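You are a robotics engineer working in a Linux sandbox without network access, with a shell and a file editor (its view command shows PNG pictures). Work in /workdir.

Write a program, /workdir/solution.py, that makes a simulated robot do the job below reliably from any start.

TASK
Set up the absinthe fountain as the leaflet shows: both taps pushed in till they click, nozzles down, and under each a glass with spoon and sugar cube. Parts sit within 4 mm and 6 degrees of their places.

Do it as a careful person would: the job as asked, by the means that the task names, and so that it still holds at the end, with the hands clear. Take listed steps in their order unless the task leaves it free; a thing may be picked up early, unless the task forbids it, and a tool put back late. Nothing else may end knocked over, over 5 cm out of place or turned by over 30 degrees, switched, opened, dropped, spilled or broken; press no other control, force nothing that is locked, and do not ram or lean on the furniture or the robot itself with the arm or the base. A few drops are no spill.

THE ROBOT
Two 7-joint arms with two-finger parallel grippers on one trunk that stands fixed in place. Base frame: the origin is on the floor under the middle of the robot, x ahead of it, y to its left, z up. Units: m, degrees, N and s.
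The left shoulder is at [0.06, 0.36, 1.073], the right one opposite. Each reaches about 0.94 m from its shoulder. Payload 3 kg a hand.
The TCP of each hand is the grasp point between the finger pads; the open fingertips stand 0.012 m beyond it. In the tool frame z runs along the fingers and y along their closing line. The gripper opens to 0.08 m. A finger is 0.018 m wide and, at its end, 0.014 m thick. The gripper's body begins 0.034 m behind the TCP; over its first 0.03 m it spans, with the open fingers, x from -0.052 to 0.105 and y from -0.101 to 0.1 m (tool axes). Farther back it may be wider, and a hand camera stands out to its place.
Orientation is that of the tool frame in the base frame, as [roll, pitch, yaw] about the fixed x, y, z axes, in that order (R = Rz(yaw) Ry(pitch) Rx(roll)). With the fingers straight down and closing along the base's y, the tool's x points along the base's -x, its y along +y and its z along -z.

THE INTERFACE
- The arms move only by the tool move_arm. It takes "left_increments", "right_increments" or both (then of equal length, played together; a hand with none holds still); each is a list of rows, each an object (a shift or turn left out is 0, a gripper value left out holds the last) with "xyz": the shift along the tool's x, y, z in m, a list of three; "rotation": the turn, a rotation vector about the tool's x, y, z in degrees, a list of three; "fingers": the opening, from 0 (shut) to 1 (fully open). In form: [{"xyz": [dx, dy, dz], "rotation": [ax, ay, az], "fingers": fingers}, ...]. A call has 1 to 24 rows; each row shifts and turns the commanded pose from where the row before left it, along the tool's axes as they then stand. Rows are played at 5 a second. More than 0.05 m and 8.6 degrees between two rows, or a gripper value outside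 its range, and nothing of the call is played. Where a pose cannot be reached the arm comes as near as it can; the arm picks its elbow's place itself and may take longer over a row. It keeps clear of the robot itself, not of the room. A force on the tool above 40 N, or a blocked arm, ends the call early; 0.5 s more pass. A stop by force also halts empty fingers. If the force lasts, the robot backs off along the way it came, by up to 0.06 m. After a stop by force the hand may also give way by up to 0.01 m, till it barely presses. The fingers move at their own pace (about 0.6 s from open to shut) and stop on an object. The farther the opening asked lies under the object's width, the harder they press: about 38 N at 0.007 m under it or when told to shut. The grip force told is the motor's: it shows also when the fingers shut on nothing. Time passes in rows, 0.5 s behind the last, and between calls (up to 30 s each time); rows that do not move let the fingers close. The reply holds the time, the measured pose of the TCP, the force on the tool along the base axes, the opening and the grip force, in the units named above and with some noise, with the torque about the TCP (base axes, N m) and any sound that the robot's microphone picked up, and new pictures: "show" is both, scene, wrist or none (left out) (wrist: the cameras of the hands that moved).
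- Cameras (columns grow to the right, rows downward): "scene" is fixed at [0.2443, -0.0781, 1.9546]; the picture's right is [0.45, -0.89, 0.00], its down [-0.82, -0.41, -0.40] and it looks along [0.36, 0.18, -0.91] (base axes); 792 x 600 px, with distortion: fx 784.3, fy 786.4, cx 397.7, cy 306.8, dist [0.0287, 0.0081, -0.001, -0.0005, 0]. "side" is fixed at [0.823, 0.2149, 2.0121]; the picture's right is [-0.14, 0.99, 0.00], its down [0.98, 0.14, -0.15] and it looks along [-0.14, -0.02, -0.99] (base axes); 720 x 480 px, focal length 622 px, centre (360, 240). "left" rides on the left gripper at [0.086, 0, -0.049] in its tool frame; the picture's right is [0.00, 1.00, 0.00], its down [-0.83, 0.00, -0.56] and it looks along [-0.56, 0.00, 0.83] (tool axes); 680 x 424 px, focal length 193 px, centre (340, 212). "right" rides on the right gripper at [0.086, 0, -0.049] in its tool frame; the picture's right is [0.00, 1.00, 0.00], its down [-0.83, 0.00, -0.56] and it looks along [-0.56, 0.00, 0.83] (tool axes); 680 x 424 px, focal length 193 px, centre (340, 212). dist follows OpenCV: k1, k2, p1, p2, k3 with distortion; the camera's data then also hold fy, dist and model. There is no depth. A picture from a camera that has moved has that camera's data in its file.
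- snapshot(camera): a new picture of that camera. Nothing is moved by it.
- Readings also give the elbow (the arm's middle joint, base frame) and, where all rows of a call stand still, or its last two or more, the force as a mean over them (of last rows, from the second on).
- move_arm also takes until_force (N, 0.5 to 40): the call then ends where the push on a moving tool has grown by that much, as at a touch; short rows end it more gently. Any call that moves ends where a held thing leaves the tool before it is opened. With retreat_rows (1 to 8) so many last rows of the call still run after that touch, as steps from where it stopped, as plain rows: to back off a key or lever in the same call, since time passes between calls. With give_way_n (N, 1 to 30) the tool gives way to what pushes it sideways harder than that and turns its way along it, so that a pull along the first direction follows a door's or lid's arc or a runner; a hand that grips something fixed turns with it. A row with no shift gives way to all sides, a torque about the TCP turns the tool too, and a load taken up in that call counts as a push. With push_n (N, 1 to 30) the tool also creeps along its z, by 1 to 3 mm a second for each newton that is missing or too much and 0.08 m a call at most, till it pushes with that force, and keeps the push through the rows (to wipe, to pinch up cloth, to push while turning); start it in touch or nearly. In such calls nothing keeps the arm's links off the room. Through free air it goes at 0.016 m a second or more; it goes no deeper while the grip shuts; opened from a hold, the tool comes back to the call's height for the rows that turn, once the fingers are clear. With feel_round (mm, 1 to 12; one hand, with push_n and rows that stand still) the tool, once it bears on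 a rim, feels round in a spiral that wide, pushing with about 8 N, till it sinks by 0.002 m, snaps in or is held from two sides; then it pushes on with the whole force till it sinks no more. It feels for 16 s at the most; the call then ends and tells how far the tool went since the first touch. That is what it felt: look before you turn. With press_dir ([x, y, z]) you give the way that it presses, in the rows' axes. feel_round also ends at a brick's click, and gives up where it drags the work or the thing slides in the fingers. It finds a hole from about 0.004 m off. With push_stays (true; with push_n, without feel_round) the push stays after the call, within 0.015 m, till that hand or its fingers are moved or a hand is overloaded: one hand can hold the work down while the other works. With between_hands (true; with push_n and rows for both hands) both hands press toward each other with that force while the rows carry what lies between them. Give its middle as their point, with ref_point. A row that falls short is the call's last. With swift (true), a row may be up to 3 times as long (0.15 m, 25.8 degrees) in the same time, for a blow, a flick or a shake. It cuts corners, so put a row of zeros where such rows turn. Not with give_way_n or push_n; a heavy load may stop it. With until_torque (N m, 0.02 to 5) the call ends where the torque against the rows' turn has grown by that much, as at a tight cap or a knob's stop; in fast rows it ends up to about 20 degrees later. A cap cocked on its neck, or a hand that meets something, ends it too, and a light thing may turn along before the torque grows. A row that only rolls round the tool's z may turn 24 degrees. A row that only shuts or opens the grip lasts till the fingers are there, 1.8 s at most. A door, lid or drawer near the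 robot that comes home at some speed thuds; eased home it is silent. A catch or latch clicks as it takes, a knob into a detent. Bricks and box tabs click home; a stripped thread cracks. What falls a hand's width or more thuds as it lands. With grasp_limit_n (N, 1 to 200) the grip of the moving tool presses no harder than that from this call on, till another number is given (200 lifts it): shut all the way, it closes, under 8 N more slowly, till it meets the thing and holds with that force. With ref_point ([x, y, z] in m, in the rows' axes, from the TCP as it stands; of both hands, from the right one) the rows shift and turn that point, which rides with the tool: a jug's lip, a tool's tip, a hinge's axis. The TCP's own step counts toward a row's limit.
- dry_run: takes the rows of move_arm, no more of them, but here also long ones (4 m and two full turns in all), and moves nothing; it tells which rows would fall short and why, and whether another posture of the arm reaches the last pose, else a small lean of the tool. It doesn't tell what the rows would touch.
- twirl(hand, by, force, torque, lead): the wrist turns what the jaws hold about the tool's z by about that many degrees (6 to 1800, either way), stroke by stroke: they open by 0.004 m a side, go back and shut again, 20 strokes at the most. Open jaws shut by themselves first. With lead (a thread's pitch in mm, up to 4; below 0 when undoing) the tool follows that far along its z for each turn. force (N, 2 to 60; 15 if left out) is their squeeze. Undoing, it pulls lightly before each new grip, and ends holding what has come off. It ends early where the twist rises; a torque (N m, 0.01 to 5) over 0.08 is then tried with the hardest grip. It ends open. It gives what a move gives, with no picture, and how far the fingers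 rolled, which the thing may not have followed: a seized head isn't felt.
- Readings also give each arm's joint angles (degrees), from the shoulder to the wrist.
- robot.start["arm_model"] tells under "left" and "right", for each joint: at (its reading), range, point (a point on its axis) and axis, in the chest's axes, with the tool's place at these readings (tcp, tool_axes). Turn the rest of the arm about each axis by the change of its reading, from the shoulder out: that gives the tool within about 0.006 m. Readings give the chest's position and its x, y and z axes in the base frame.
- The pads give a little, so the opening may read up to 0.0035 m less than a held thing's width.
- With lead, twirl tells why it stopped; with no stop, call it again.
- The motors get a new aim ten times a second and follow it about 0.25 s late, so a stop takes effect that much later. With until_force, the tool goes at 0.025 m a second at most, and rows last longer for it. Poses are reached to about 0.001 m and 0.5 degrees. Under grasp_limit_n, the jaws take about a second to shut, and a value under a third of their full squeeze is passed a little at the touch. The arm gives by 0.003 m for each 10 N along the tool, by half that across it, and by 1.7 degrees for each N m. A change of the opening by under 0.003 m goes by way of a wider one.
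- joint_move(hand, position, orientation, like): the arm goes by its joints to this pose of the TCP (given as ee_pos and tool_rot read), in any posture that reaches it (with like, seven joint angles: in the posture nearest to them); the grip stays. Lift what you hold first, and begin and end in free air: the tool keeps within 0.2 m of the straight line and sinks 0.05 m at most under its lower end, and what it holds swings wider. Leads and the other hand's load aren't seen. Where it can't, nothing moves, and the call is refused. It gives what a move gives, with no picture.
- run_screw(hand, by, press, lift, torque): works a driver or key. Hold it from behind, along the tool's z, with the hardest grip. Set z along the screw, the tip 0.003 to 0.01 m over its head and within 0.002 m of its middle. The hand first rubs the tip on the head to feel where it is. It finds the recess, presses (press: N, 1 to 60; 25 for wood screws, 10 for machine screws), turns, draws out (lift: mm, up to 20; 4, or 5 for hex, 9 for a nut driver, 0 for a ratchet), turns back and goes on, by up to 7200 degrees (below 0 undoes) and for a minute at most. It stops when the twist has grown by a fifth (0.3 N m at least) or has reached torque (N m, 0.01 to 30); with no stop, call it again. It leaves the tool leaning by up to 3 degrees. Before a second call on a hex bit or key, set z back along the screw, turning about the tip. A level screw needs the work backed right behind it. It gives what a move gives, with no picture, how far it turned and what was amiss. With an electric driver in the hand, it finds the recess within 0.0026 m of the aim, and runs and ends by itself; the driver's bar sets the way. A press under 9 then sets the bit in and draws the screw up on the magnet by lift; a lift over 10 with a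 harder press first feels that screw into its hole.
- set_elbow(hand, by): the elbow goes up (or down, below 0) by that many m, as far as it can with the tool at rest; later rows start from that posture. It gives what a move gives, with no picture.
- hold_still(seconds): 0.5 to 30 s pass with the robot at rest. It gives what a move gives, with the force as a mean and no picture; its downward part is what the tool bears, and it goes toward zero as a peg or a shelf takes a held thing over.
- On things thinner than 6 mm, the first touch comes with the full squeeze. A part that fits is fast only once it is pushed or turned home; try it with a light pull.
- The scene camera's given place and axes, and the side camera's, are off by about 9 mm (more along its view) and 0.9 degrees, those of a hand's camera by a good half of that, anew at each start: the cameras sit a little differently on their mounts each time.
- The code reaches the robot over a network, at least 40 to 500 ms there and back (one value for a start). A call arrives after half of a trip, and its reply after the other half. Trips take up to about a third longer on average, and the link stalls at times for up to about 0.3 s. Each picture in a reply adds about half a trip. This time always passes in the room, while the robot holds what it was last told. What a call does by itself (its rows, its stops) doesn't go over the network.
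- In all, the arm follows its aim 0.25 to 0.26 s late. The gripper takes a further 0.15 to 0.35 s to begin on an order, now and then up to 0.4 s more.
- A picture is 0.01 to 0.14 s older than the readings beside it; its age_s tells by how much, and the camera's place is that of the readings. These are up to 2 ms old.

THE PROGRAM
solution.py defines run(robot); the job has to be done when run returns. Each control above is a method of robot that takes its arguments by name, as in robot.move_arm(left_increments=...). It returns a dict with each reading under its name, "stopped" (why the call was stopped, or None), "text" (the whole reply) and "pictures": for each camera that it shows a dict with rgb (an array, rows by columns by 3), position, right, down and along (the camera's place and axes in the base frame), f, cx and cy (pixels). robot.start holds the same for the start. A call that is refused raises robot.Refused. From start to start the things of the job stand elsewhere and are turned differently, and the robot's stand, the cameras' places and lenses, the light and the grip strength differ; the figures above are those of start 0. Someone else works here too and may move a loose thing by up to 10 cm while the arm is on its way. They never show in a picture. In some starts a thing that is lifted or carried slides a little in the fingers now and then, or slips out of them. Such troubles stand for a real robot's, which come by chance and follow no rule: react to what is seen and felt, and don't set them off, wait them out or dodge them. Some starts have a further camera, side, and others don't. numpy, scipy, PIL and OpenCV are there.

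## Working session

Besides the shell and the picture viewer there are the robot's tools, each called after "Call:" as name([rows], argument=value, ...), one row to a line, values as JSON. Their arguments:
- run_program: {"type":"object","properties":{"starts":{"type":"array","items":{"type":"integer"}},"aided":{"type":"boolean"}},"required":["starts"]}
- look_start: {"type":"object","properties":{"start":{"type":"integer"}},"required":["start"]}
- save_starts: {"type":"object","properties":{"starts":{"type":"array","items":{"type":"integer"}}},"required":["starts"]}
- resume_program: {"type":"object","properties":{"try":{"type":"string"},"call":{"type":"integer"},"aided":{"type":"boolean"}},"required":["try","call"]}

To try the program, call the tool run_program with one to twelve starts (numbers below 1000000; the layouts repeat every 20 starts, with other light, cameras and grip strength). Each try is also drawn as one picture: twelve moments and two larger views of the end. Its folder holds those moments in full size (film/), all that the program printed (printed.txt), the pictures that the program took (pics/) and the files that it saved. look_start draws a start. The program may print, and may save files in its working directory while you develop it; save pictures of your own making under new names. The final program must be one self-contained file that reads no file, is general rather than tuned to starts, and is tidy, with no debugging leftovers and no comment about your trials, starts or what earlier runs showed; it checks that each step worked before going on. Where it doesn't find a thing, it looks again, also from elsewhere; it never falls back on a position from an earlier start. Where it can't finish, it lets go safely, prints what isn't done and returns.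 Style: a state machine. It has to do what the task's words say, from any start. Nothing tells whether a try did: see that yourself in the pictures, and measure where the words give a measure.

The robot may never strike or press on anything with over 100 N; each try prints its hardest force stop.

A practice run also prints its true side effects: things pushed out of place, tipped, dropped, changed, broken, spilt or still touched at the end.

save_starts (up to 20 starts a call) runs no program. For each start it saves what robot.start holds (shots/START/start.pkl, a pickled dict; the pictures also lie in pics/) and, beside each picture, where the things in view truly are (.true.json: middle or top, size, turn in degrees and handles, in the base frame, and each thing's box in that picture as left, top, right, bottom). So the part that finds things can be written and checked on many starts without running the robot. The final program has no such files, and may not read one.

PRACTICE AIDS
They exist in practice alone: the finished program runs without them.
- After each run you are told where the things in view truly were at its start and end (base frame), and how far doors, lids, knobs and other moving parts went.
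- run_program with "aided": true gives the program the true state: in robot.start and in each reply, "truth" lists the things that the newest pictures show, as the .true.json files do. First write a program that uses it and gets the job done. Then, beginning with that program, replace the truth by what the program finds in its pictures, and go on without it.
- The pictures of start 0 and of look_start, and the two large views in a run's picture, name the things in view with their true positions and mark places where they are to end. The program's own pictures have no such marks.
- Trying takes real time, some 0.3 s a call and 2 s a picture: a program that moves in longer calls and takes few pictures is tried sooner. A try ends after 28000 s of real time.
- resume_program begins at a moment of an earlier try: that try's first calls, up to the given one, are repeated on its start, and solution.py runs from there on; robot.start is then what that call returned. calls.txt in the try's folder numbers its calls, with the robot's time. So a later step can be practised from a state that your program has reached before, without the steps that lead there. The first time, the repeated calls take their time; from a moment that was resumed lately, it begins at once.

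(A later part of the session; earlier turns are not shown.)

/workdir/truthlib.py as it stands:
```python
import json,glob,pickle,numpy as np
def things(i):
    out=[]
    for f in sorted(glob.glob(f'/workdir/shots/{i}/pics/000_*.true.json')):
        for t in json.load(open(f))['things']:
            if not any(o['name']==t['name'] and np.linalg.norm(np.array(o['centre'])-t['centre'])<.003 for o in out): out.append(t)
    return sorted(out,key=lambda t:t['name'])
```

```bash
cd /workdir; python3 -c "
from truthlib import *
print([t for t in things(1) if 'yaw' not in t])
for i in range(20):
    T=things(i)
    s=pickle.load(open(f'shots/{i}/start.pkl','rb'))
    print(i,s['left_ee_pos'],s['right_ee_pos'],s['pictures']['scene']['position'].round(2),s['pictures']['side']['position'].round(2), 'z',T[0]['foot_top_z'][0])
    print('   ',' '.join(f\"{t['name'].split()[-1]}({t['centre'][0]:.2f},{t['centre'][1]:.2f},{t.get('yaw',999):.0f})\" for t in T))
S={}
for i in range(20):
    for t in things(i): S.setdefault(t['name'],set()).add((tuple(t['size']),tuple(t['foot_top_z']),tuple(k for k in t if k not in ('name','centre','size','yaw','tilt','foot_top_z','box'))))
for k,v in S.items(): print(k,v)
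"
```

```text
[{'name': 'back bar lamp switch rocker', 'centre': [0.57, 0.585, 1.193], 'handles': [[0.57, 0.585, 1.173]], 'moves': 'turns', 'axis': [1.0, 0.0, 0.0], 'pivot': [0.57, 0.586, 1.193], 'now': 7.0, 'shut_open': [-7.0, 7.0]}]
0 [0.3912, 0.3425, 1.0225] [0.4237, -0.5697, 1.0528] [ 0.24 -0.08  1.95] [0.82 0.21 2.01] z 0.74
    glass(0.84,-0.01,127) glass(0.89,-0.17,45) spoon(0.59,-0.00,-166) spoon(0.61,-0.07,-166) base(0.76,0.23,-95) globe(0.76,0.48,-126) lid(0.73,0.64,-140) stem(0.90,0.59,95) tap(0.63,0.23,-93) tap(0.62,0.13,-93) basket(0.62,0.39,-50) cube(0.79,-0.12,-98) cube(0.57,-0.21,-106) block(0.62,0.18,-93)
1 [0.5892, 0.3321, 1.0888] [0.5027, -0.1359, 1.0305] [ 0.45 -0.16  1.82] [1.   0.27 2.15] z 0.74
    glass(0.88,-0.35,-177) glass(0.78,-0.24,-112) spoon(0.61,-0.10,-177) spoon(0.61,-0.17,-177) rocker(0.57,0.58,999) base(0.76,0.10,-76) globe(0.57,0.30,-30) lid(0.76,0.48,-25) stem(0.78,0.37,116) tap(0.58,0.14,-75) tap(0.60,0.05,-75) basket(0.59,0.44,151) rest(0.62,-0.14,-87) cube(0.90,-0.09,3) cube(0.78,-0.17,-55) dish(0.66,-0.28,0)
2 [0.5071, 0.3841, 1.0421] [0.6077, -0.0054, 0.9983] [ 0.62 -0.61  1.19] [0.5  0.32 1.81] z 0.74
    glass(0.79,-0.01,100) glass(0.79,-0.10,120) spoon(0.57,0.07,177) spoon(0.57,0.00,177) base(0.78,0.23,-90) globe(0.70,0.45,-168) lid(0.81,0.57,-132) stem(0.58,0.48,43) tap(0.60,0.30,-89) tap(0.60,0.20,-89) basket(0.66,0.59,-65) rest(0.58,0.03,-93) cube(0.68,0.21,-95) cube(0.69,-0.06,-175) dish(0.66,-0.14,0) block(0.60,0.25,-89)
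3 [0.3773, 0.3557, 1.0725] [0.4794, -0.0756, 1.0537] [ 0.21 -0.6   1.1 ] [0.32 0.4  1.79] z 0.74
    glass(0.61,-0.22,67) glass(0.77,-0.05,-2) spoon(0.60,0.01,175) spoon(0.60,-0.05,175) base(0.73,0.22,-86) globe(0.79,0.47,28) lid(0.92,0.55,1) stem(0.67,0.43,-71) tap(0.59,0.21,-82) tap(0.60,0.11,-82) basket(0.71,0.67,7) rest(0.61,-0.02,-95) cube(0.85,0.25,98) cube(0.56,-0.11,172) dish(0.66,-0.14,0) block(0.59,0.16,-82)
4 [0.4398, 0.3401, 0.9896] [0.5099, -0.0851, 1.0262] [ 0.35 -0.73  1.16] [0.43 0.18 1.86] z 0.74
    glass(0.73,-0.27,125) glass(0.88,-0.16,-81) spoon(0.74,-0.03,-170) spoon(0.75,-0.10,-170) base(0.75,0.17,-91) globe(0.69,0.44,50) lid(0.80,0.57,-140) stem(0.57,0.39,-131) tap(0.59,0.21,-89) tap(0.60,0.12,-89) basket(0.62,0.58,26) rest(0.76,-0.07,-80) cube(0.59,-0.03,154) cube(0.85,0.09,-151) dish(0.66,-0.18,0) block(0.59,0.17,-89)
5 [0.533, 0.2283, 1.0083] [0.6505, -0.1856, 1.0557] [ 0.3  -0.64  1.12] [0.72 0.16 1.81] z 0.74
    glass(0.84,-0.11,3) glass(0.90,-0.20,-129) spoon(0.72,-0.09,-178) spoon(0.72,-0.16,-178) base(0.75,0.10,-90) globe(0.79,0.40,-28) lid(0.78,0.52,105) stem(0.54,0.28,-100) tap(0.57,0.11,-73) tap(0.60,0.02,-73) basket(0.62,0.45,-160) rest(0.73,-0.12,-88) cube(0.79,-0.21,4) cube(0.85,-0.05,56) dish(0.66,-0.23,0) block(0.59,0.07,-73)
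6 [0.4673, 0.2921, 1.0326] [0.5589, -0.2544, 1.0156] [ 0.03 -0.65  1.11] [0.45 0.15 1.88] z 0.74
    glass(0.88,-0.34,-25) glass(0.79,-0.21,-8) spoon(0.64,-0.06,-173) spoon(0.65,-0.13,-173) base(0.82,0.09,84) globe(0.76,0.37,-78) lid(0.82,0.53,23) stem(0.59,0.43,14) tap(0.58,0.14,-82) tap(0.59,0.04,-82) basket(0.59,0.24,14) rest(0.66,-0.09,-83) cube(0.88,-0.11,-12) cube(0.67,0.07,78) dish(0.66,-0.28,0) block(0.58,0.09,-82)
7 [0.5678, 0.4027, 1.0357] [0.5772, -0.0137, 1.0751] [ 0.35 -0.6   1.06] [0.47 0.25 1.83] z 0.74
    glass(0.81,-0.11,-50) glass(0.83,-0.01,-90) spoon(0.59,0.10,167) spoon(0.57,0.04,167) base(0.79,0.25,-91) globe(0.77,0.49,111) lid(0.64,0.61,-64) stem(0.83,0.64,-39) tap(0.60,0.31,-79) tap(0.62,0.21,-79) basket(0.62,0.43,122) rest(0.59,0.07,-103) cube(0.55,-0.07,-86) cube(0.70,0.01,13) dish(0.66,-0.09,0) block(0.61,0.26,-79)
8 [0.5521, 0.2843, 1.0172] [0.5317, -0.1435, 1.0058] [ 0.51 -0.7   1.27] [0.72 0.26 1.82] z 0.74
    glass(0.89,-0.26,56) glass(0.91,-0.15,53) spoon(0.62,-0.10,179) spoon(0.62,-0.16,179) base(0.74,0.11,-93) globe(0.79,0.37,-92) lid(0.67,0.38,179) stem(0.70,0.30,-178) tap(0.58,0.21,-98) tap(0.56,0.12,-98) basket(0.75,0.51,24) rest(0.63,-0.13,-91) cube(0.77,-0.28,31) cube(0.77,-0.13,-53) dish(0.66,-0.23,0) block(0.57,0.17,-98)
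9 [0.4273, 0.3054, 1.0866] [0.6603, -0.1913, 1.0115] [ 0.21 -0.71  1.16] [0.4  0.06 1.87] z 0.74
    glass(0.80,-0.08,-111) glass(0.80,-0.19,-108) spoon(0.67,-0.07,176) spoon(0.66,-0.13,176) rocker(0.57,0.64,999) base(0.75,0.16,-99) globe(0.79,0.42,-124) lid(0.85,0.58,133) stem(0.61,0.47,-55) tap(0.59,0.17,-82) tap(0.60,0.07,-82) basket(0.72,0.56,-48) rest(0.68,-0.10,-94) cube(0.86,-0.22,71) cube(0.76,-0.33,-122) dish(0.66,-0.23,0)
10 [0.4731, 0.2715, 1.0333] [0.4831, -0.0455, 1.0062] [ 0.16 -0.48  1.21] [0.37 0.31 1.77] z 0.74
    glass(0.79,-0.00,-72) glass(0.80,-0.10,-111) spoon(0.64,0.02,-178) spoon(0.64,-0.05,-178) base(0.79,0.22,-86) globe(0.82,0.47,-86) lid(0.70,0.60,-141) stem(0.81,0.58,-18) tap(0.65,0.20,-106) tap(0.62,0.10,-106) basket(0.67,0.38,2) rest(0.65,-0.01,-88) cube(0.71,-0.21,-121) cube(0.54,0.06,-31) dish(0.66,-0.14,0) block(0.64,0.15,-106)
11 [0.4369, 0.3591, 1.0847] [0.5941, -0.0399, 1.0498] [ 0.17 -0.56  1.17] [0.47 0.2  1.81] z 0.74
    glass(0.79,-0.06,-146) glass(0.79,-0.23,-89) spoon(0.60,0.09,154) spoon(0.57,0.03,154) base(0.79,0.19,-76) globe(0.83,0.46,98) lid(0.72,0.56,-1) stem(0.59,0.55,-137) tap(0.62,0.30,-86) tap(0.63,0.20,-86) basket(0.69,0.47,-16) rest(0.60,0.05,-116) cube(0.83,-0.14,-38) cube(0.63,-0.08,-88) dish(0.66,-0.18,0) block(0.62,0.25,-86)
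12 [0.4557, 0.3334, 1.0083] [0.4829, -0.0464, 1.0084] [ 0.35 -0.62  1.16] [0.44 0.02 1.8 ] z 0.74
    glass(0.82,0.04,-117) glass(0.90,-0.15,-70) spoon(0.64,0.01,-171) spoon(0.65,-0.05,-171) base(0.79,0.25,-88) globe(0.65,0.41,9) lid(0.81,0.50,2) stem(0.68,0.59,17) tap(0.64,0.27,-85) tap(0.65,0.17,-85) basket(0.56,0.56,-53) rest(0.66,-0.02,-81) cube(0.55,0.17,-115) cube(0.66,0.08,105) dish(0.66,-0.14,0) block(0.65,0.22,-85)
13 [0.4515, 0.2624, 0.9853] [0.4787, -0.0798, 1.0021] [ 0.36 -0.7   1.11] [0.44 0.14 1.85] z 0.74
    glass(0.80,-0.02,121) glass(0.93,-0.12,81) spoon(0.63,-0.01,171) spoon(0.62,-0.08,171) base(0.73,0.19,-94) globe(0.77,0.48,65) lid(0.75,0.61,146) stem(0.57,0.46,112) tap(0.57,0.20,-88) tap(0.57,0.10,-88) basket(0.58,0.35,-27) rest(0.64,-0.05,-99) cube(0.83,-0.15,-59) cube(0.67,-0.27,-170) dish(0.66,-0.18,0) block(0.57,0.15,-88)
14 [0.4571, 0.3523, 1.0011] [0.4825, -0.0528, 1.0401] [ 0.43 -0.69  1.18] [ 1.1  -0.58  1.18] z 0.74
    glass(0.79,-0.05,167) glass(0.85,-0.15,30) spoon(0.65,-0.03,-180) spoon(0.65,-0.09,-180) base(0.76,0.17,-83) globe(0.80,0.41,174) lid(0.79,0.57,158) stem(0.59,0.36,106) tap(0.62,0.26,-98) tap(0.60,0.16,-98) basket(0.57,0.52,-90) rest(0.66,-0.06,-90) cube(0.67,-0.24,-7) cube(0.54,-0.05,-114) dish(0.66,-0.18,0) block(0.61,0.21,-98)
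15 [0.4062, 0.3253, 1.0794] [0.482, -0.054, 1.0379] [ 1.07 -0.51  1.27] [0.42 0.25 1.83] z 0.74
    glass(0.78,-0.02,2) glass(0.83,-0.17,150) spoon(0.62,0.02,-167) spoon(0.64,-0.04,-167) base(0.81,0.21,-90) globe(0.73,0.47,21) lid(0.75,0.67,169) stem(0.59,0.47,11) tap(0.60,0.35,-72) tap(0.64,0.25,-72) basket(0.59,0.57,-71) rest(0.64,-0.01,-77) cube(0.89,-0.09,-122) cube(0.70,0.14,4) dish(0.66,-0.14,0) block(0.62,0.30,-72)
16 [0.536, 0.2666, 1.0689] [0.6135, -0.2684, 1.0852] [ 0.18 -0.58  1.2 ] [0.64 0.26 1.78] z 0.74
    glass(0.81,-0.15,0) glass(0.93,-0.16,111) spoon(0.60,-0.11,-161) spoon(0.62,-0.17,-161) base(0.78,0.10,-96) globe(0.60,0.27,-70) lid(0.59,0.43,142) stem(0.81,0.45,-97) tap(0.60,0.13,-75) tap(0.62,0.03,-75) basket(0.72,0.37,153) rest(0.62,-0.13,-71) cube(0.55,-0.28,152) cube(0.56,-0.24,100) dish(0.66,-0.28,0) block(0.61,0.08,-75)
17 [0.6295, 0.2662, 1.0517] [0.5059, -0.1524, 1.0151] [ 0.49 -0.85  1.1 ] [0.32 0.32 2.13] z 0.74
    glass(0.85,-0.14,26) glass(0.88,-0.25,78) spoon(0.61,-0.12,-177) spoon(0.61,-0.18,-177) rocker(0.57,0.58,999) base(0.80,0.07,-93) globe(0.63,0.36,-161) lid(0.79,0.30,-159) stem(0.92,0.38,116) tap(0.62,0.13,-81) tap(0.64,0.03,-81) basket(0.57,0.23,120) rest(0.62,-0.15,-87) cube(0.65,-0.05,176) cube(0.74,-0.32,-19) block(0.63,0.08,-81)
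18 [0.5152, 0.3246, 1.0491] [0.6376, -0.2636, 1.0865] [ 0.23 -0.73  1.09] [0.44 0.21 1.83] z 0.74
    glass(0.81,-0.13,-133) glass(0.93,-0.29,93) spoon(0.64,-0.13,-177) spoon(0.64,-0.19,-177) base(0.80,0.14,90) globe(0.80,0.39,177) lid(0.80,0.51,61) stem(0.59,0.19,146) tap(0.64,0.09,-114) tap(0.60,-0.01,-114) basket(0.69,0.34,-125) rest(0.65,-0.16,-87) cube(0.86,-0.22,8) cube(0.67,-0.36,61) dish(0.66,-0.28,0) block(0.62,0.04,-114)
19 [0.5694, 0.3425, 1.0242] [0.5807, -0.1345, 1.0216] [ 0.3  -0.79  1.09] [0.77 0.07 1.87] z 0.74
    glass(0.73,-0.38,96) glass(0.87,-0.16,45) spoon(0.67,-0.10,174) spoon(0.66,-0.17,174) rocker(0.57,0.58,999) base(0.77,0.11,-88) globe(0.81,0.36,-93) lid(0.76,0.50,-59) stem(0.63,0.36,-12) tap(0.57,0.18,-65) tap(0.61,0.09,-65) basket(0.67,0.45,-113) rest(0.68,-0.14,-96) cube(0.79,-0.21,134) cube(0.67,-0.01,135) dish(0.66,-0.28,0)Traceback (most recent call last):
  File "<string>", line 11, in <module>
    for t in things(i): S.setdefault(t['name'],set()).add((tuple(t['size']),tuple(t['foot_top_z']),tuple(k for k in t if k not in ('name','centre','size','yaw','tilt','foot_top_z','box'))))
                                                                 ~^^^^^^^^
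KeyError: 'size'
```

```bash
cd /workdir; sed -i "s/for t in json.load(open(f))\['things'\]:/for t in json.load(open(f))['things']:\n            if 'size' not in t: continue/" truthlib.py; python3 -c "
from truthlib import *
S={}
for i in range(20):
    for t in things(i): S.setdefault(t['name'],set()).add((tuple(t['size']),tuple(t['foot_top_z']),tuple(k for k in t if k not in ('name','centre','size','yaw','tilt','foot_top_z','box'))))
for k,v in S.items(): print(k,v)
import cv2
cv2.imwrite('/tmp/a.png',cv2.resize(cv2.imread('shots/7/pics/000_scene.png')[200:560,260:792],None,fx=3,fy=3,interpolation=cv2.INTER_CUBIC))
"
```

```text
absinthe glass {((0.06, 0.058, 0.099), (0.74, 0.839), ())}
absinthe spoon {((0.148, 0.035, 0.002), (0.757, 0.759), ())}
fountain base {((0.29, 0.13, 0.04), (0.74, 0.78), ())}
fountain globe {((0.1, 0.1, 0.135), (0.74, 0.875), ())}
fountain lid {((0.06, 0.06, 0.043), (0.74, 0.783), ())}
fountain stem {((0.054, 0.054, 0.145), (0.74, 0.885), ())}
fountain tap {((0.024, 0.059, 0.051), (0.746, 0.805), ())}
ice basket {((0.058, 0.057, 0.077), (0.74, 0.817), ())}
sugar cube {((0.016, 0.016, 0.016), (0.74, 0.756), ()), ((0.016, 0.016, 0.016), (0.744, 0.76), ())}
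tap block {((0.17, 0.064, 0.026), (0.74, 0.766), ())}
spoon rest {((0.11, 0.08, 0.017), (0.74, 0.757), ())}
sugar dish {((0.125, 0.065, 0.009), (0.74, 0.749), ())}
```

View /tmp/a.png

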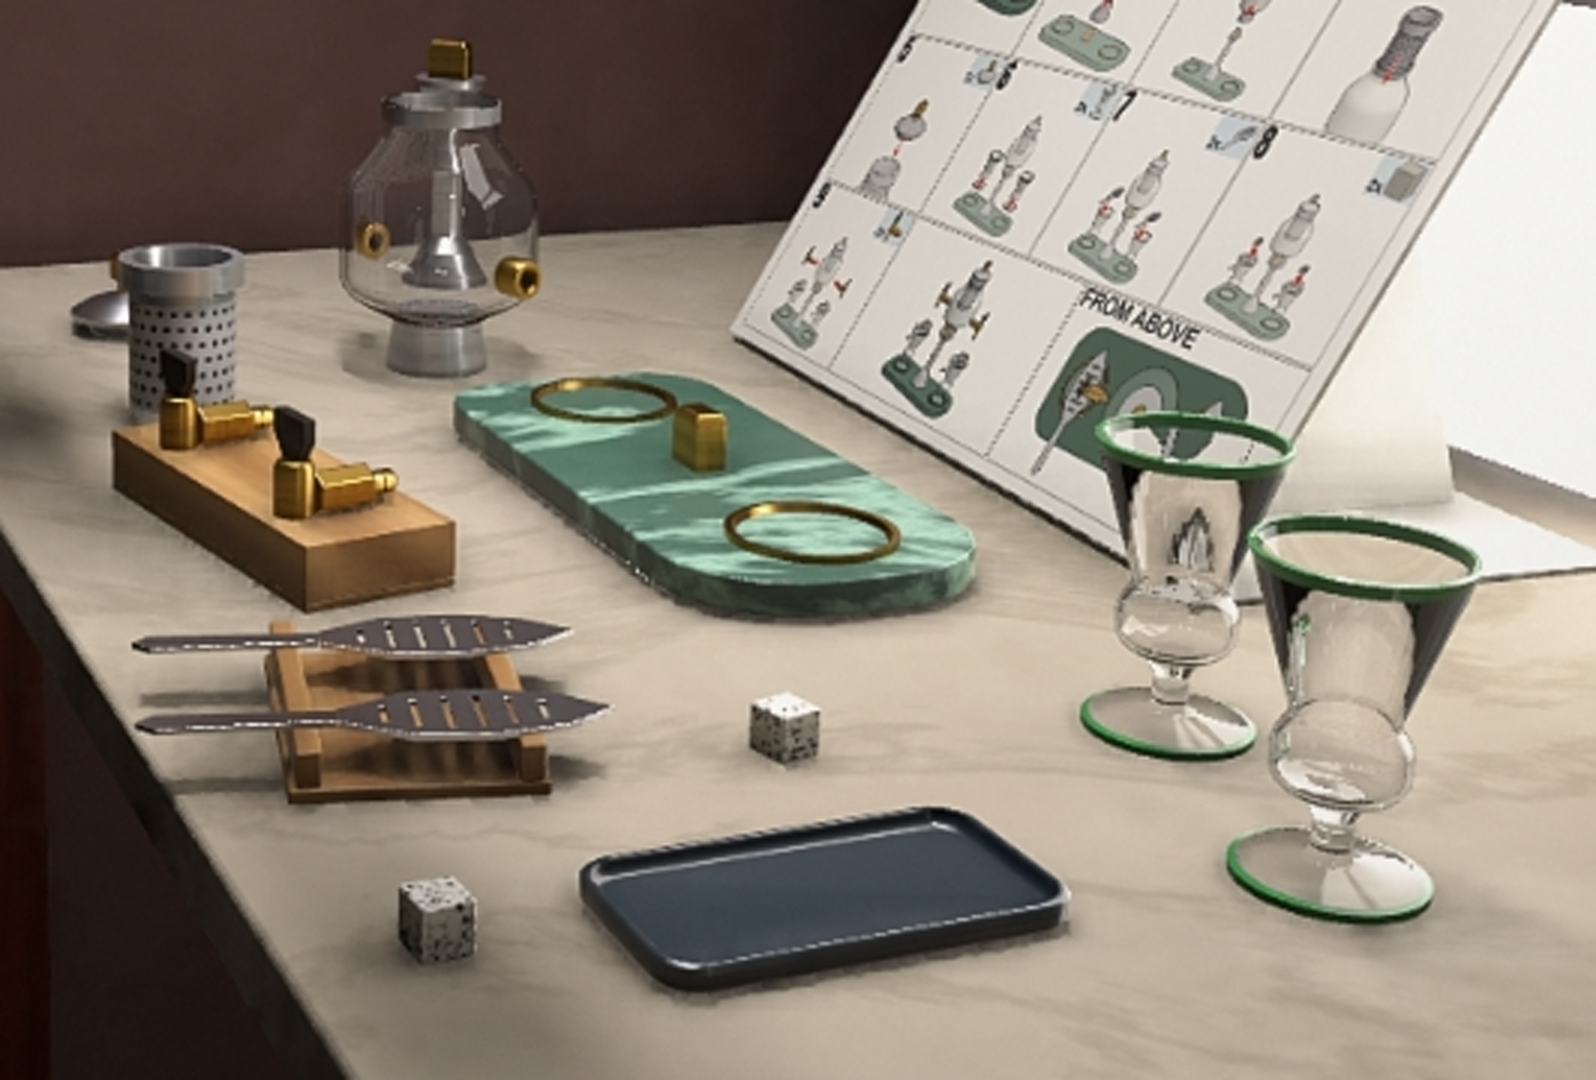

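Call:
look_start(start=2)

```text
t: 0.0
left_ee_pos: [0.5071, 0.3841, 1.0421]
left_tool_rot: [180.0, 0.0, -180.0]
left_force: [0.2, -0.5, 0.8]
left_wrist_torque: [0.02, 0.0, 0.01]
left_grip_width: 0.0801
left_grasp_force: 0.1
left_joint angles: [-3.1, -15.1, 0.0, 139.8, 0.0, 55.3, -3.1]
left_elbow: [0.0559, 0.358, 1.3965]
right_ee_pos: [0.6077, -0.0054, 0.9983]
right_tool_rot: [-180.0, 0.0, -180.0]
right_force: [0.0, 1.0, 0.8]
right_wrist_torque: [-0.03, 0.01, 0.04]
right_grip_width: 0.0801
right_grasp_force: 0.2
right_joint angles: [29.0, 21.9, 4.4, 99.7, -1.9, 58.5, 34.1]
right_elbow: [0.2289, -0.2614, 1.3335]
chest position: [0.0, -0.0002, 1.073]
chest axes: [[1.0, 0.0, 0.0], [0.0, 1.0, 0.0], [0.0, 0.0, 1.0]]
pictures: runs/002_start2/pics/000_scene.png, runs/002_start2/pics/000_right.png, runs/002_start2/pics/000_left.png, runs/002_start2/pics/000_side.png
```

View /workdir/runs/002_start2/pics/000_scene.png

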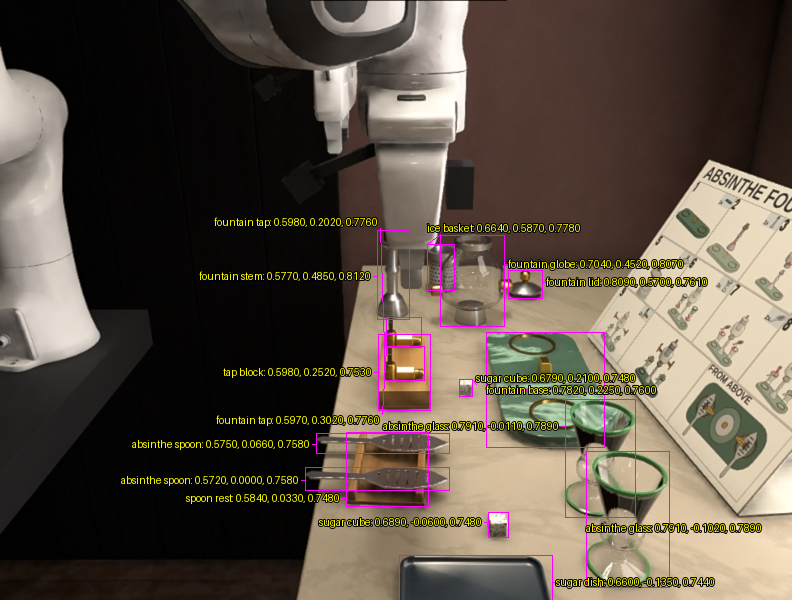

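```bash
cd /workdir; cat > geo.py <<'E'
import numpy as np,cv2,json,pickle
def K(c): return np.array([[c['f'],0,c['cx']],[0,c.get('fy',c['f']),c['cy']],[0,0,1.]])
def Rm(c): return np.array([c['right'],c['down'],c['along']],float)
def ray(c,uv):
    d=np.array(c['dist'],float) if 'dist' in c else None
    n=cv2.undistortPoints(np.array([[uv]],float),K(c),d)[0,0]
    v=Rm(c).T@np.array([n[0],n[1],1]); return v/np.linalg.norm(v)
def onz(c,uv,z):
    v=ray(c,uv);p=np.array(c['position']);return p+v*(z-p[2])/v[2]
def proj(c,P):
    P=np.atleast_2d(P).astype(float)
    X=(P-np.array(c['position']))@Rm(c).T
    d=np.array(c['dist'],float) if 'dist' in c else None
    return cv2.projectPoints(X,np.zeros(3),np.zeros(3),K(c),d)[0][:,0]
def tri(obs):
    A=np.zeros((3,3));b=np.zeros(3)
    for c,uv in obs:
        v=ray(c,uv);M=np.eye(3)-np.outer(v,v);A+=M;b+=M@np.array(c['position'])
    return np.linalg.solve(A,b)
E
python3 -c "
from geo import *
np.set_printoptions(precision=3,suppress=True)
s=pickle.load(open('shots/0/start.pkl','rb'))['pictures']
c=s['scene']
bl,br=onz(c,(345,168),.74),onz(c,(561,258),.74);print(bl,br)
for uv,b in (((379,3),bl),((629,97),br)):
    v=ray(c,uv);p=c['position'];t=(b[1]-p[1])/v[1];print(p+t*v)
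for uv in ((247,6),(729,197),(601,538),(80,232)):print(onz(c,uv,.74))
"
```

```text
[0.93  0.373 0.74 ] [ 0.935 -0.05   0.74 ]
[1.08  0.373 1.002]
[ 0.976 -0.05   1.123]
[1.182 0.732 0.74 ]
[ 1.183 -0.274  0.74 ]
[ 0.524 -0.278  0.74 ]
[0.604 0.726 0.74 ]
```

```bash
mkdir -p /workdir/dev; cd /workdir; cat > dev/xlib.py <<'E'
import numpy as np, cv2, pickle, time
from scipy.spatial.transform import Rotation as Rot
np.set_printoptions(precision=4,suppress=True,linewidth=200)
def ori(az=0,tilt=0,roll=0):
    """fingers point down, leaned by tilt toward azimuth az; roll about the fingers"""
    R0=np.diag([-1.,1,-1])
    return Rot.from_euler('z',az,degrees=True).as_matrix()@Rot.from_euler('y',-tilt,degrees=True).as_matrix()@R0@Rot.from_euler('z',roll,degrees=True).as_matrix()
class X:
    def __init__(s,robot):
        s.r=robot; s.st=robot.start; s.log=[]
    def pose(s,h):
        return np.array(s.st[h+'_ee_pos'],float),Rot.from_euler('xyz',s.st[h+'_tool_rot'],degrees=True).as_matrix()
    def rows(s,p0,R0,p1,R1,step=.04,ang=8):
        rv=Rot.from_matrix(R0.T@R1).as_rotvec()
        n=int(max(1,np.ceil(np.linalg.norm(p1-p0)/step),np.ceil(np.degrees(np.linalg.norm(rv))/ang)))
        out=[];R=R0
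        for i in range(n):
            out.append({'xyz':(R.T@(p1-p0)/n).tolist(),'rotation':np.degrees(rv/n).tolist()})
            R=R@Rot.from_rotvec(rv/n).as_matrix()
        return out
    def go(s,h,p=None,R=None,step=.04,fingers=None,quiet=False,**k):
        p0,R0=s.pose(h)
        p=p0 if p is None else np.array(p,float); R=R0 if R is None else R
        rows=s.rows(p0,R0,p,R,step)
        if fingers is not None: rows[0]['fingers']=fingers
        for i in range(0,len(rows),24):
            s.st=s.r.move_arm(**{h+'_increments':rows[i:i+24]},**k)
            if s.st['stopped']: break
        p1,R1=s.pose(h)
        if not quiet: print(h,'go',p,'err',(p1-p)*1e3,'ang %.2f'%np.degrees(Rot.from_matrix(R.T@R1).magnitude()),'q',s.st[h+'_joint angles'],'F',s.st[h+'_force'],'w',s.st[h+'_grip_width'],'t',s.st['t'],s.st['stopped'] or '')
        return s.st
    def grip(s,h,w,**k):
        s.st=s.r.move_arm(**{h+'_increments':[{'fingers':w/.08}]},**k)
        print(h,'grip',w,'->',s.st[h+'_grip_width'],s.st[h+'_grasp_force'],'F',s.st[h+'_force'],s.st['stopped'] or '')
    def snap(s,c,tag=''):
        r=s.r.snapshot(camera=c); s.st={**s.st,**r}
        s.log.append((tag,c,{k:v for k,v in r.items()}))
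        return r['pictures'][c]
    def save(s): pickle.dump(s.log,open('log.pkl','wb'))
    def camgo(s,h,c,R):
        return s.go(h,np.array(c)-R@np.array([.086,0,-.049]),R)
E
cat > dev/e1.py <<'E'
def run(robot):
    x=X(robot)
    print([ (t['name'],t['centre']) for t in robot.start['truth']][:3])
    x.go('left',[.55,.3,1.05],ori(0,0))
    print(x.st['text']); print(x.st.keys())
    x.snap('left','a'); print(x.st['text'])
    x.go('left',[.70,.25,1.0],ori(0,10)); x.snap('left','b')
    x.go('left',[.85,.27,.95],ori(0,30)); x.snap('left','leaf')
    x.go('left',[.88,.27,.90],ori(0,30)); x.snap('left','leaf')
    x.go('left',[.87,.17,.87],ori(-10,35)); x.snap('left','leaf')
    x.go('left',[.70,.25,1.0],ori(0,10))
    x.go('left',[.45,.35,1.05],ori(0,0))
    x.go('right',[.55,-.2,1.05],ori(0,0));x.snap('right','c')
    x.go('right',[.75,-.05,1.0],ori(20,25));x.snap('right','c')
    x.go('right',[.86,.02,.92],ori(15,40));x.snap('right','c')
    x.save()
E
cat dev/xlib.py dev/e1.py > solution.py
```

```text
(no output)
```

Call:
run_program(starts=[0], aided=true)

```text
start 0: the program ran to its end; ended at 23 s after 18 calls; force stops 0; side effects: none; picture: runs/003_start0/film.png
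truly, at the start (base frame, m): fountain base middle [0.762, 0.231, 0.76], turned -95.0 degrees; fountain stem middle [0.896, 0.593, 0.812], turned 95.0 degrees; fountain globe middle [0.755, 0.482, 0.807], turned -126.0 degrees; ice basket middle [0.625, 0.391, 0.778], turned -50.0 degrees; fountain lid middle [0.735, 0.641, 0.761], turned -140.0 degrees; absinthe glass middle [0.84, -0.005, 0.789], turned 127.0 degrees; absinthe spoon middle [0.592, -0.004, 0.758], turned -166.0 degrees; sugar cube middle [0.786, -0.123, 0.748], turned -98.0 degrees; absinthe glass middle [0.891, -0.174, 0.789], turned 45.0 degrees; absinthe spoon middle [0.608, -0.068, 0.758], turned -166.0 degrees; sugar cube middle [0.569, -0.207, 0.748], turned -106.0 degrees; fountain tap middle [0.626, 0.228, 0.776], turned -93.0 degrees; fountain tap middle [0.62, 0.128, 0.776], turned -93.0 degrees; tap block middle [0.623, 0.178, 0.753], turned -93.0 degrees
truly, at the end (base frame, m): fountain base middle [0.762, 0.231, 0.76], turned -95.0 degrees; fountain stem middle [0.896, 0.593, 0.812], turned 95.0 degrees; fountain globe middle [0.755, 0.482, 0.807], turned -126.0 degrees; ice basket middle [0.625, 0.391, 0.778], turned -50.0 degrees; fountain lid middle [0.735, 0.641, 0.761], turned -140.0 degrees; absinthe glass middle [0.84, -0.005, 0.789], turned 127.0 degrees; absinthe spoon middle [0.592, -0.004, 0.758], turned -166.0 degrees; sugar cube middle [0.786, -0.123, 0.748], turned -98.0 degrees; absinthe glass middle [0.891, -0.174, 0.789], turned 45.0 degrees; absinthe spoon middle [0.608, -0.068, 0.758], turned -166.0 degrees; sugar cube middle [0.569, -0.207, 0.748], turned -106.0 degrees; fountain tap middle [0.626, 0.228, 0.776], turned -93.0 degrees; fountain tap middle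 [0.62, 0.128, 0.776], turned -93.0 degrees; leaflet middle [1.012, 0.159, 0.873], turned -89.0 degrees; spoon rest middle [0.611, -0.033, 0.748], turned -76.0 degrees; tap block middle [0.623, 0.178, 0.753], turned -93.0 degrees
1.2] ang 0.22 q [-1.3, -7.8, 8.2, 130.5, 1.3, 57.4, 6.2] F [0.2, 0.8, -0.1] w 0.08 t 1.7 
t: 1.7
left_ee_pos: [0.5505, 0.2986, 1.0512]
left_tool_rot: [179.9, -0.2, 180.0]
left_force: [0.2, 0.8, -0.1]
left_wrist_torque: [0.03, 0.03, 0.0]
left_grip_width: 0.08
left_grasp_force: 0.0
left_joint angles: [-1.3, -7.8, 8.2, 130.5, 1.3, 57.4, 6.2]
left_elbow: [0.1018, 0.3489, 1.3996]
right_ee_pos: [0.4235, -0.5698, 1.0528]
right_tool_rot: [-180.0, 0.0, -180.0]
right_force: [-0.2, -0.3, 0.3]
right_wrist_torque: [-0.01, -0.03, -0.01]
right_grip_width: 0.0798
right_grasp_force: 0.1
right_joint angles: [-30.3, -21.0, 0.3, 143.6, 0.1, 57.3, -30.0]
right_elbow: [0.0275, -0.3419, 1.3969]
left joints allow a turn about the tool's z of: [210.0, -110.0]
chest position: [-0.0, 0.0, 1.0729]
chest axes: [[1.0, 0.0, 0.0002], [0.0, 1.0, 0.0], [-0.0002, 0.0, 1.0]]
dict_keys(['stopped', 'text', 't', 'left_ee_pos', 'left_tool_rot', 'left_force', 'left_wrist_torque', 'left_grip_width', 'left_grasp_force', 'left_joint angles', 'left_elbow', 'right_ee_pos', 'right_tool_rot', 'right_force', 'right_wrist_torque', 'right_grip_width', 'right_grasp_force', 'right_joint angles', 'right_elbow', "left joints allow a turn about the tool's z of", 'chest position', 'chest axes', 'truth', 'pictures'])
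taken
left go [0.7  0.25 1.  ] err [-0.1  1.3 -0.2] ang 0.30 q [1.4, 17.0, 9.0, 109.9, -5.9, 43.6, 13.8] F [-0.8, -0.6, -0.2] w 0.08 t 3.8 
left go [0.85 0.27 0.95] err [0.5 1.5 0.1] ang 0.10 q [3.5, 39.9, 3.3, 88.9, -13.2, 21.9, 16.5] F [0.4, 0.0, -0.9] w 0.08 t 6.0 
left go [0.88 0.27 0.9 ] err [ 0.1 -1.5  0.9] ang 0.10 q [4.1, 50.0, 2.8, 78.7, -13.1, 21.8, 16.2] F [-0.4, -0.4, -0.6] w 0.08 t 7.7 
left go [0.87 0.17 0.87] err [-0.5  0.9 -0.8] ang 0.47 q [9.7, 54.2, 3.5, 78.8, -16.0, 12.2, 15.0] F [-0.1, 1.0, 0.1] w 0.08 t 9.4 
left go [0.7  0.25 1.  ] err [ 0.3 -0.7  0.7] ang 0.22 q [2.5, 17.0, 8.1, 109.6, -5.9, 44.0, 14.1] F [-0.5, -0.1, 0.0] w 0.08 t 11.9 
left go [0.45 0.35 1.05] err [-0.4 -0.2 -1.7] ang 0.17 q [-3.6, -26.4, 4.9, 149.0, 2.5, 57.3, -0.7] F [0.5, 0.5, 0.3] w 0.08 t 14.3 
right go [ 0.55 -0.2   1.05] err [-0.4 -0.5  0.3] ang 0.20 q [-11.0, -4.7, 28.7, 126.6, 2.5, 57.6, 16.2] F [-0.1, 0.3, 0.5] w 0.0798 t 17.0 
right go [ 0.75 -0.05  1.  ] err [ 0.   1.3 -0.2] ang 0.34 q [1.1, 33.1, 27.1, 94.4, -27.9, 32.7, 21.9] F [0.0, 0.6, 0.3] w 0.0798 t 19.8 
right go [0.86 0.02 0.92] err [-0.3 -2.3  0.6] ang 0.25 q [17.2, 61.7, 12.8, 59.0, -37.1, 23.4, 33.6] F [0.5, 0.5, 0.1] w 0.0798 t 22.5
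```

```bash
cd /workdir; ls runs/003_start0 runs/003_start0/pics | tr '\n' ' '; head -c 600 runs/003_start0/calls.txt; python3 -c "
import pickle,cv2,numpy as np
L=pickle.load(open('runs/003_start0/log.pkl','rb'))
ims=[l[2]['pictures'][l[1]]['rgb'][::-1,::-1,::-1] for l in L]
cv2.imwrite('/tmp/a.png',np.vstack([np.hstack(ims[i:i+2]) for i in (0,2,4,6)]))
print(L[0][2].keys())
"
```

```text
runs/003_start0: calls.txt film film.png log.pkl pics printed.txt solution.py  runs/003_start0/pics: 000_left.json 000_left.png 000_right.json 000_right.png 000_scene.json 000_scene.png 000_side.json 000_side.png 002_left.json 002_left.png 004_left.json 004_left.png 007_left.json 007_left.png 009_left.json 009_left.png 011_left.json 011_left.png 016_right.json 016_right.png 019_right.json 019_right.png 021_right.json 021_right.png 1 1.7 s move_arm
2 2.0 s snapshot
3 3.8 s move_arm
4 4.1 s snapshot
5 6.0 s move_arm
6 6.3 s snapshot
7 7.7 s move_arm
8 8.0 s snapshot
9 9.4 s move_arm
10 9.7 s snapshot
11 11.9 s move_arm
12 14.3 s move_arm
13 17.0 s move_arm
14 17.2 s snapshot
15 19.8 s move_arm
16 20.1 s snapshot
17 22.5 s move_arm
18 22.7 s snapshot
dict_keys(['stopped', 'text', 'taken', 'truth', 'pictures'])
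```

View /tmp/a.png

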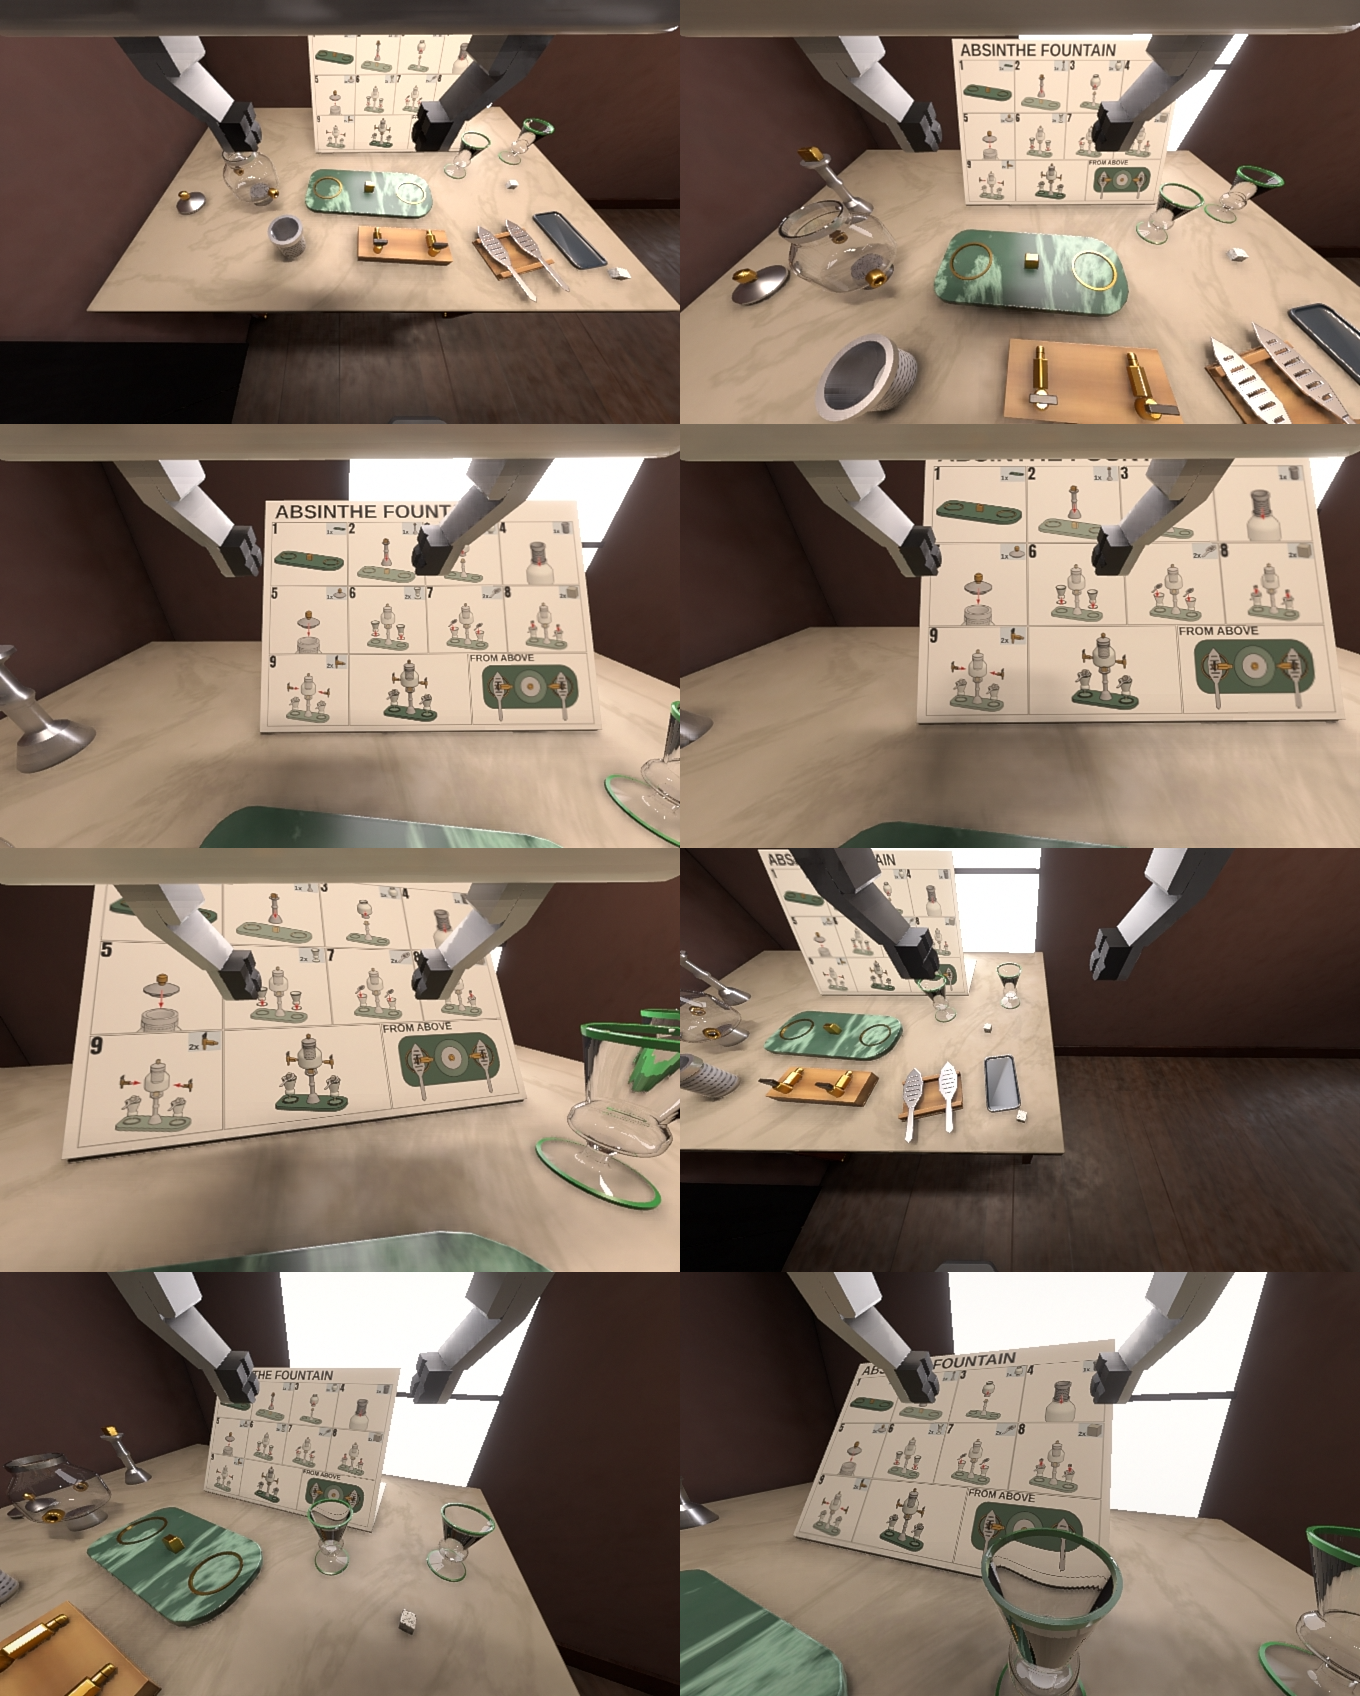

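```bash
cd /workdir; python3 -c "
import pickle,cv2,numpy as np
L=pickle.load(open('runs/003_start0/log.pkl','rb'))
ims=[l[2]['pictures'][l[1]]['rgb'][::-1,::-1,::-1] for l in L]
a=cv2.resize(ims[3][190:305,370:670].copy(),None,fx=5,fy=5,interpolation=cv2.INTER_CUBIC)
b=cv2.resize(ims[4][165:310,60:360].copy(),None,fx=5,fy=5,interpolation=cv2.INTER_CUBIC)
cv2.imwrite('/tmp/a.png',np.vstack([a,b]))
"
```

```text
(no output)
```

View /tmp/a.png

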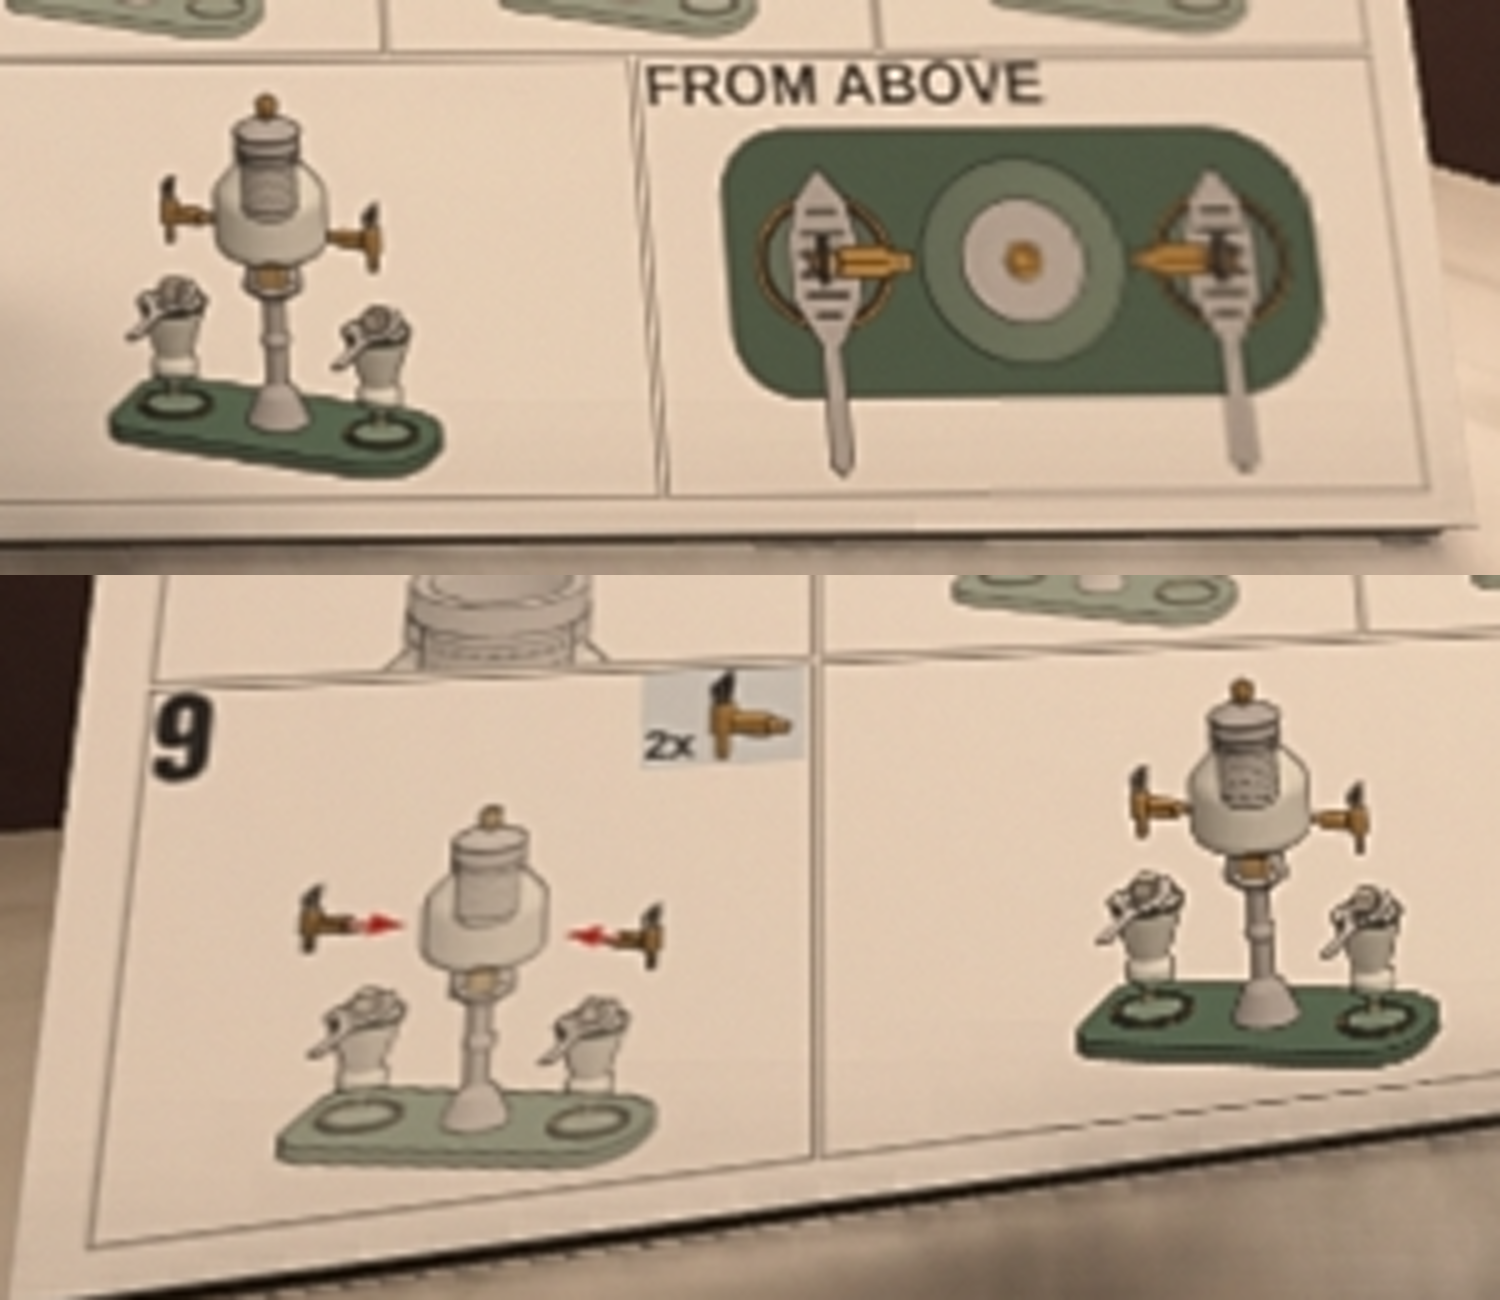

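```bash
cd /workdir; python3 - <<'E'
import re
s=open('dev/xlib.py').read()
s=s.replace("s.r=robot; s.st=robot.start; s.log=[]","s.r=robot; s.st=robot.start; s.log=[]; s.cmd={h:s.pose(h) for h in ('left','right')}")
s=s.replace("p0,R0=s.pose(h)\n        p=p0","p0,R0=s.cmd[h]\n        p=p0")
s=s.replace("p1,R1=s.pose(h)\n","p1,R1=s.pose(h); s.cmd[h]=(p1,R1) if s.st['stopped'] else (p,R)\n")
s=s.replace("s.log.append((tag,c,{k:v for k,v in r.items()}))","s.log.append((tag,c,dict(s.st)))")
open('dev/xlib.py','w').write(s)
E
cat > dev/e2.py <<'E'
def run(robot):
    x=X(robot)
    x.go('right',[.42,-.35,1.08],ori(0,0),quiet=True)
    for p,az,t in (([.55,.30,1.05],0,0),([.62,.33,1.0],-40,15),([.72,.25,.98],0,25),([.68,.28,1.02],45,15),([.70,.15,1.0],80,0),([.66,.15,1.0],-20,-10)):
        x.go('left',p,ori(az,t)); x.snap('left','sv')
    for i in range(2): x.go('left')
    x.go('left',[.42,.33,1.08],ori(0,0))
    for p,az,t in (([.55,-.15,1.05],0,0),([.62,-.2,1.0],40,15),([.72,-.1,.98],0,25),([.68,-.05,1.02],-45,15),([.68,.0,1.0],80,0),([.66,-.1,1.0],20,-10)):
        x.go('right',p,ori(az,t),quiet=True); x.snap('right','sv')
    x.save()
E
cat dev/xlib.py dev/e2.py > solution.py
```

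```text
(no output)
```

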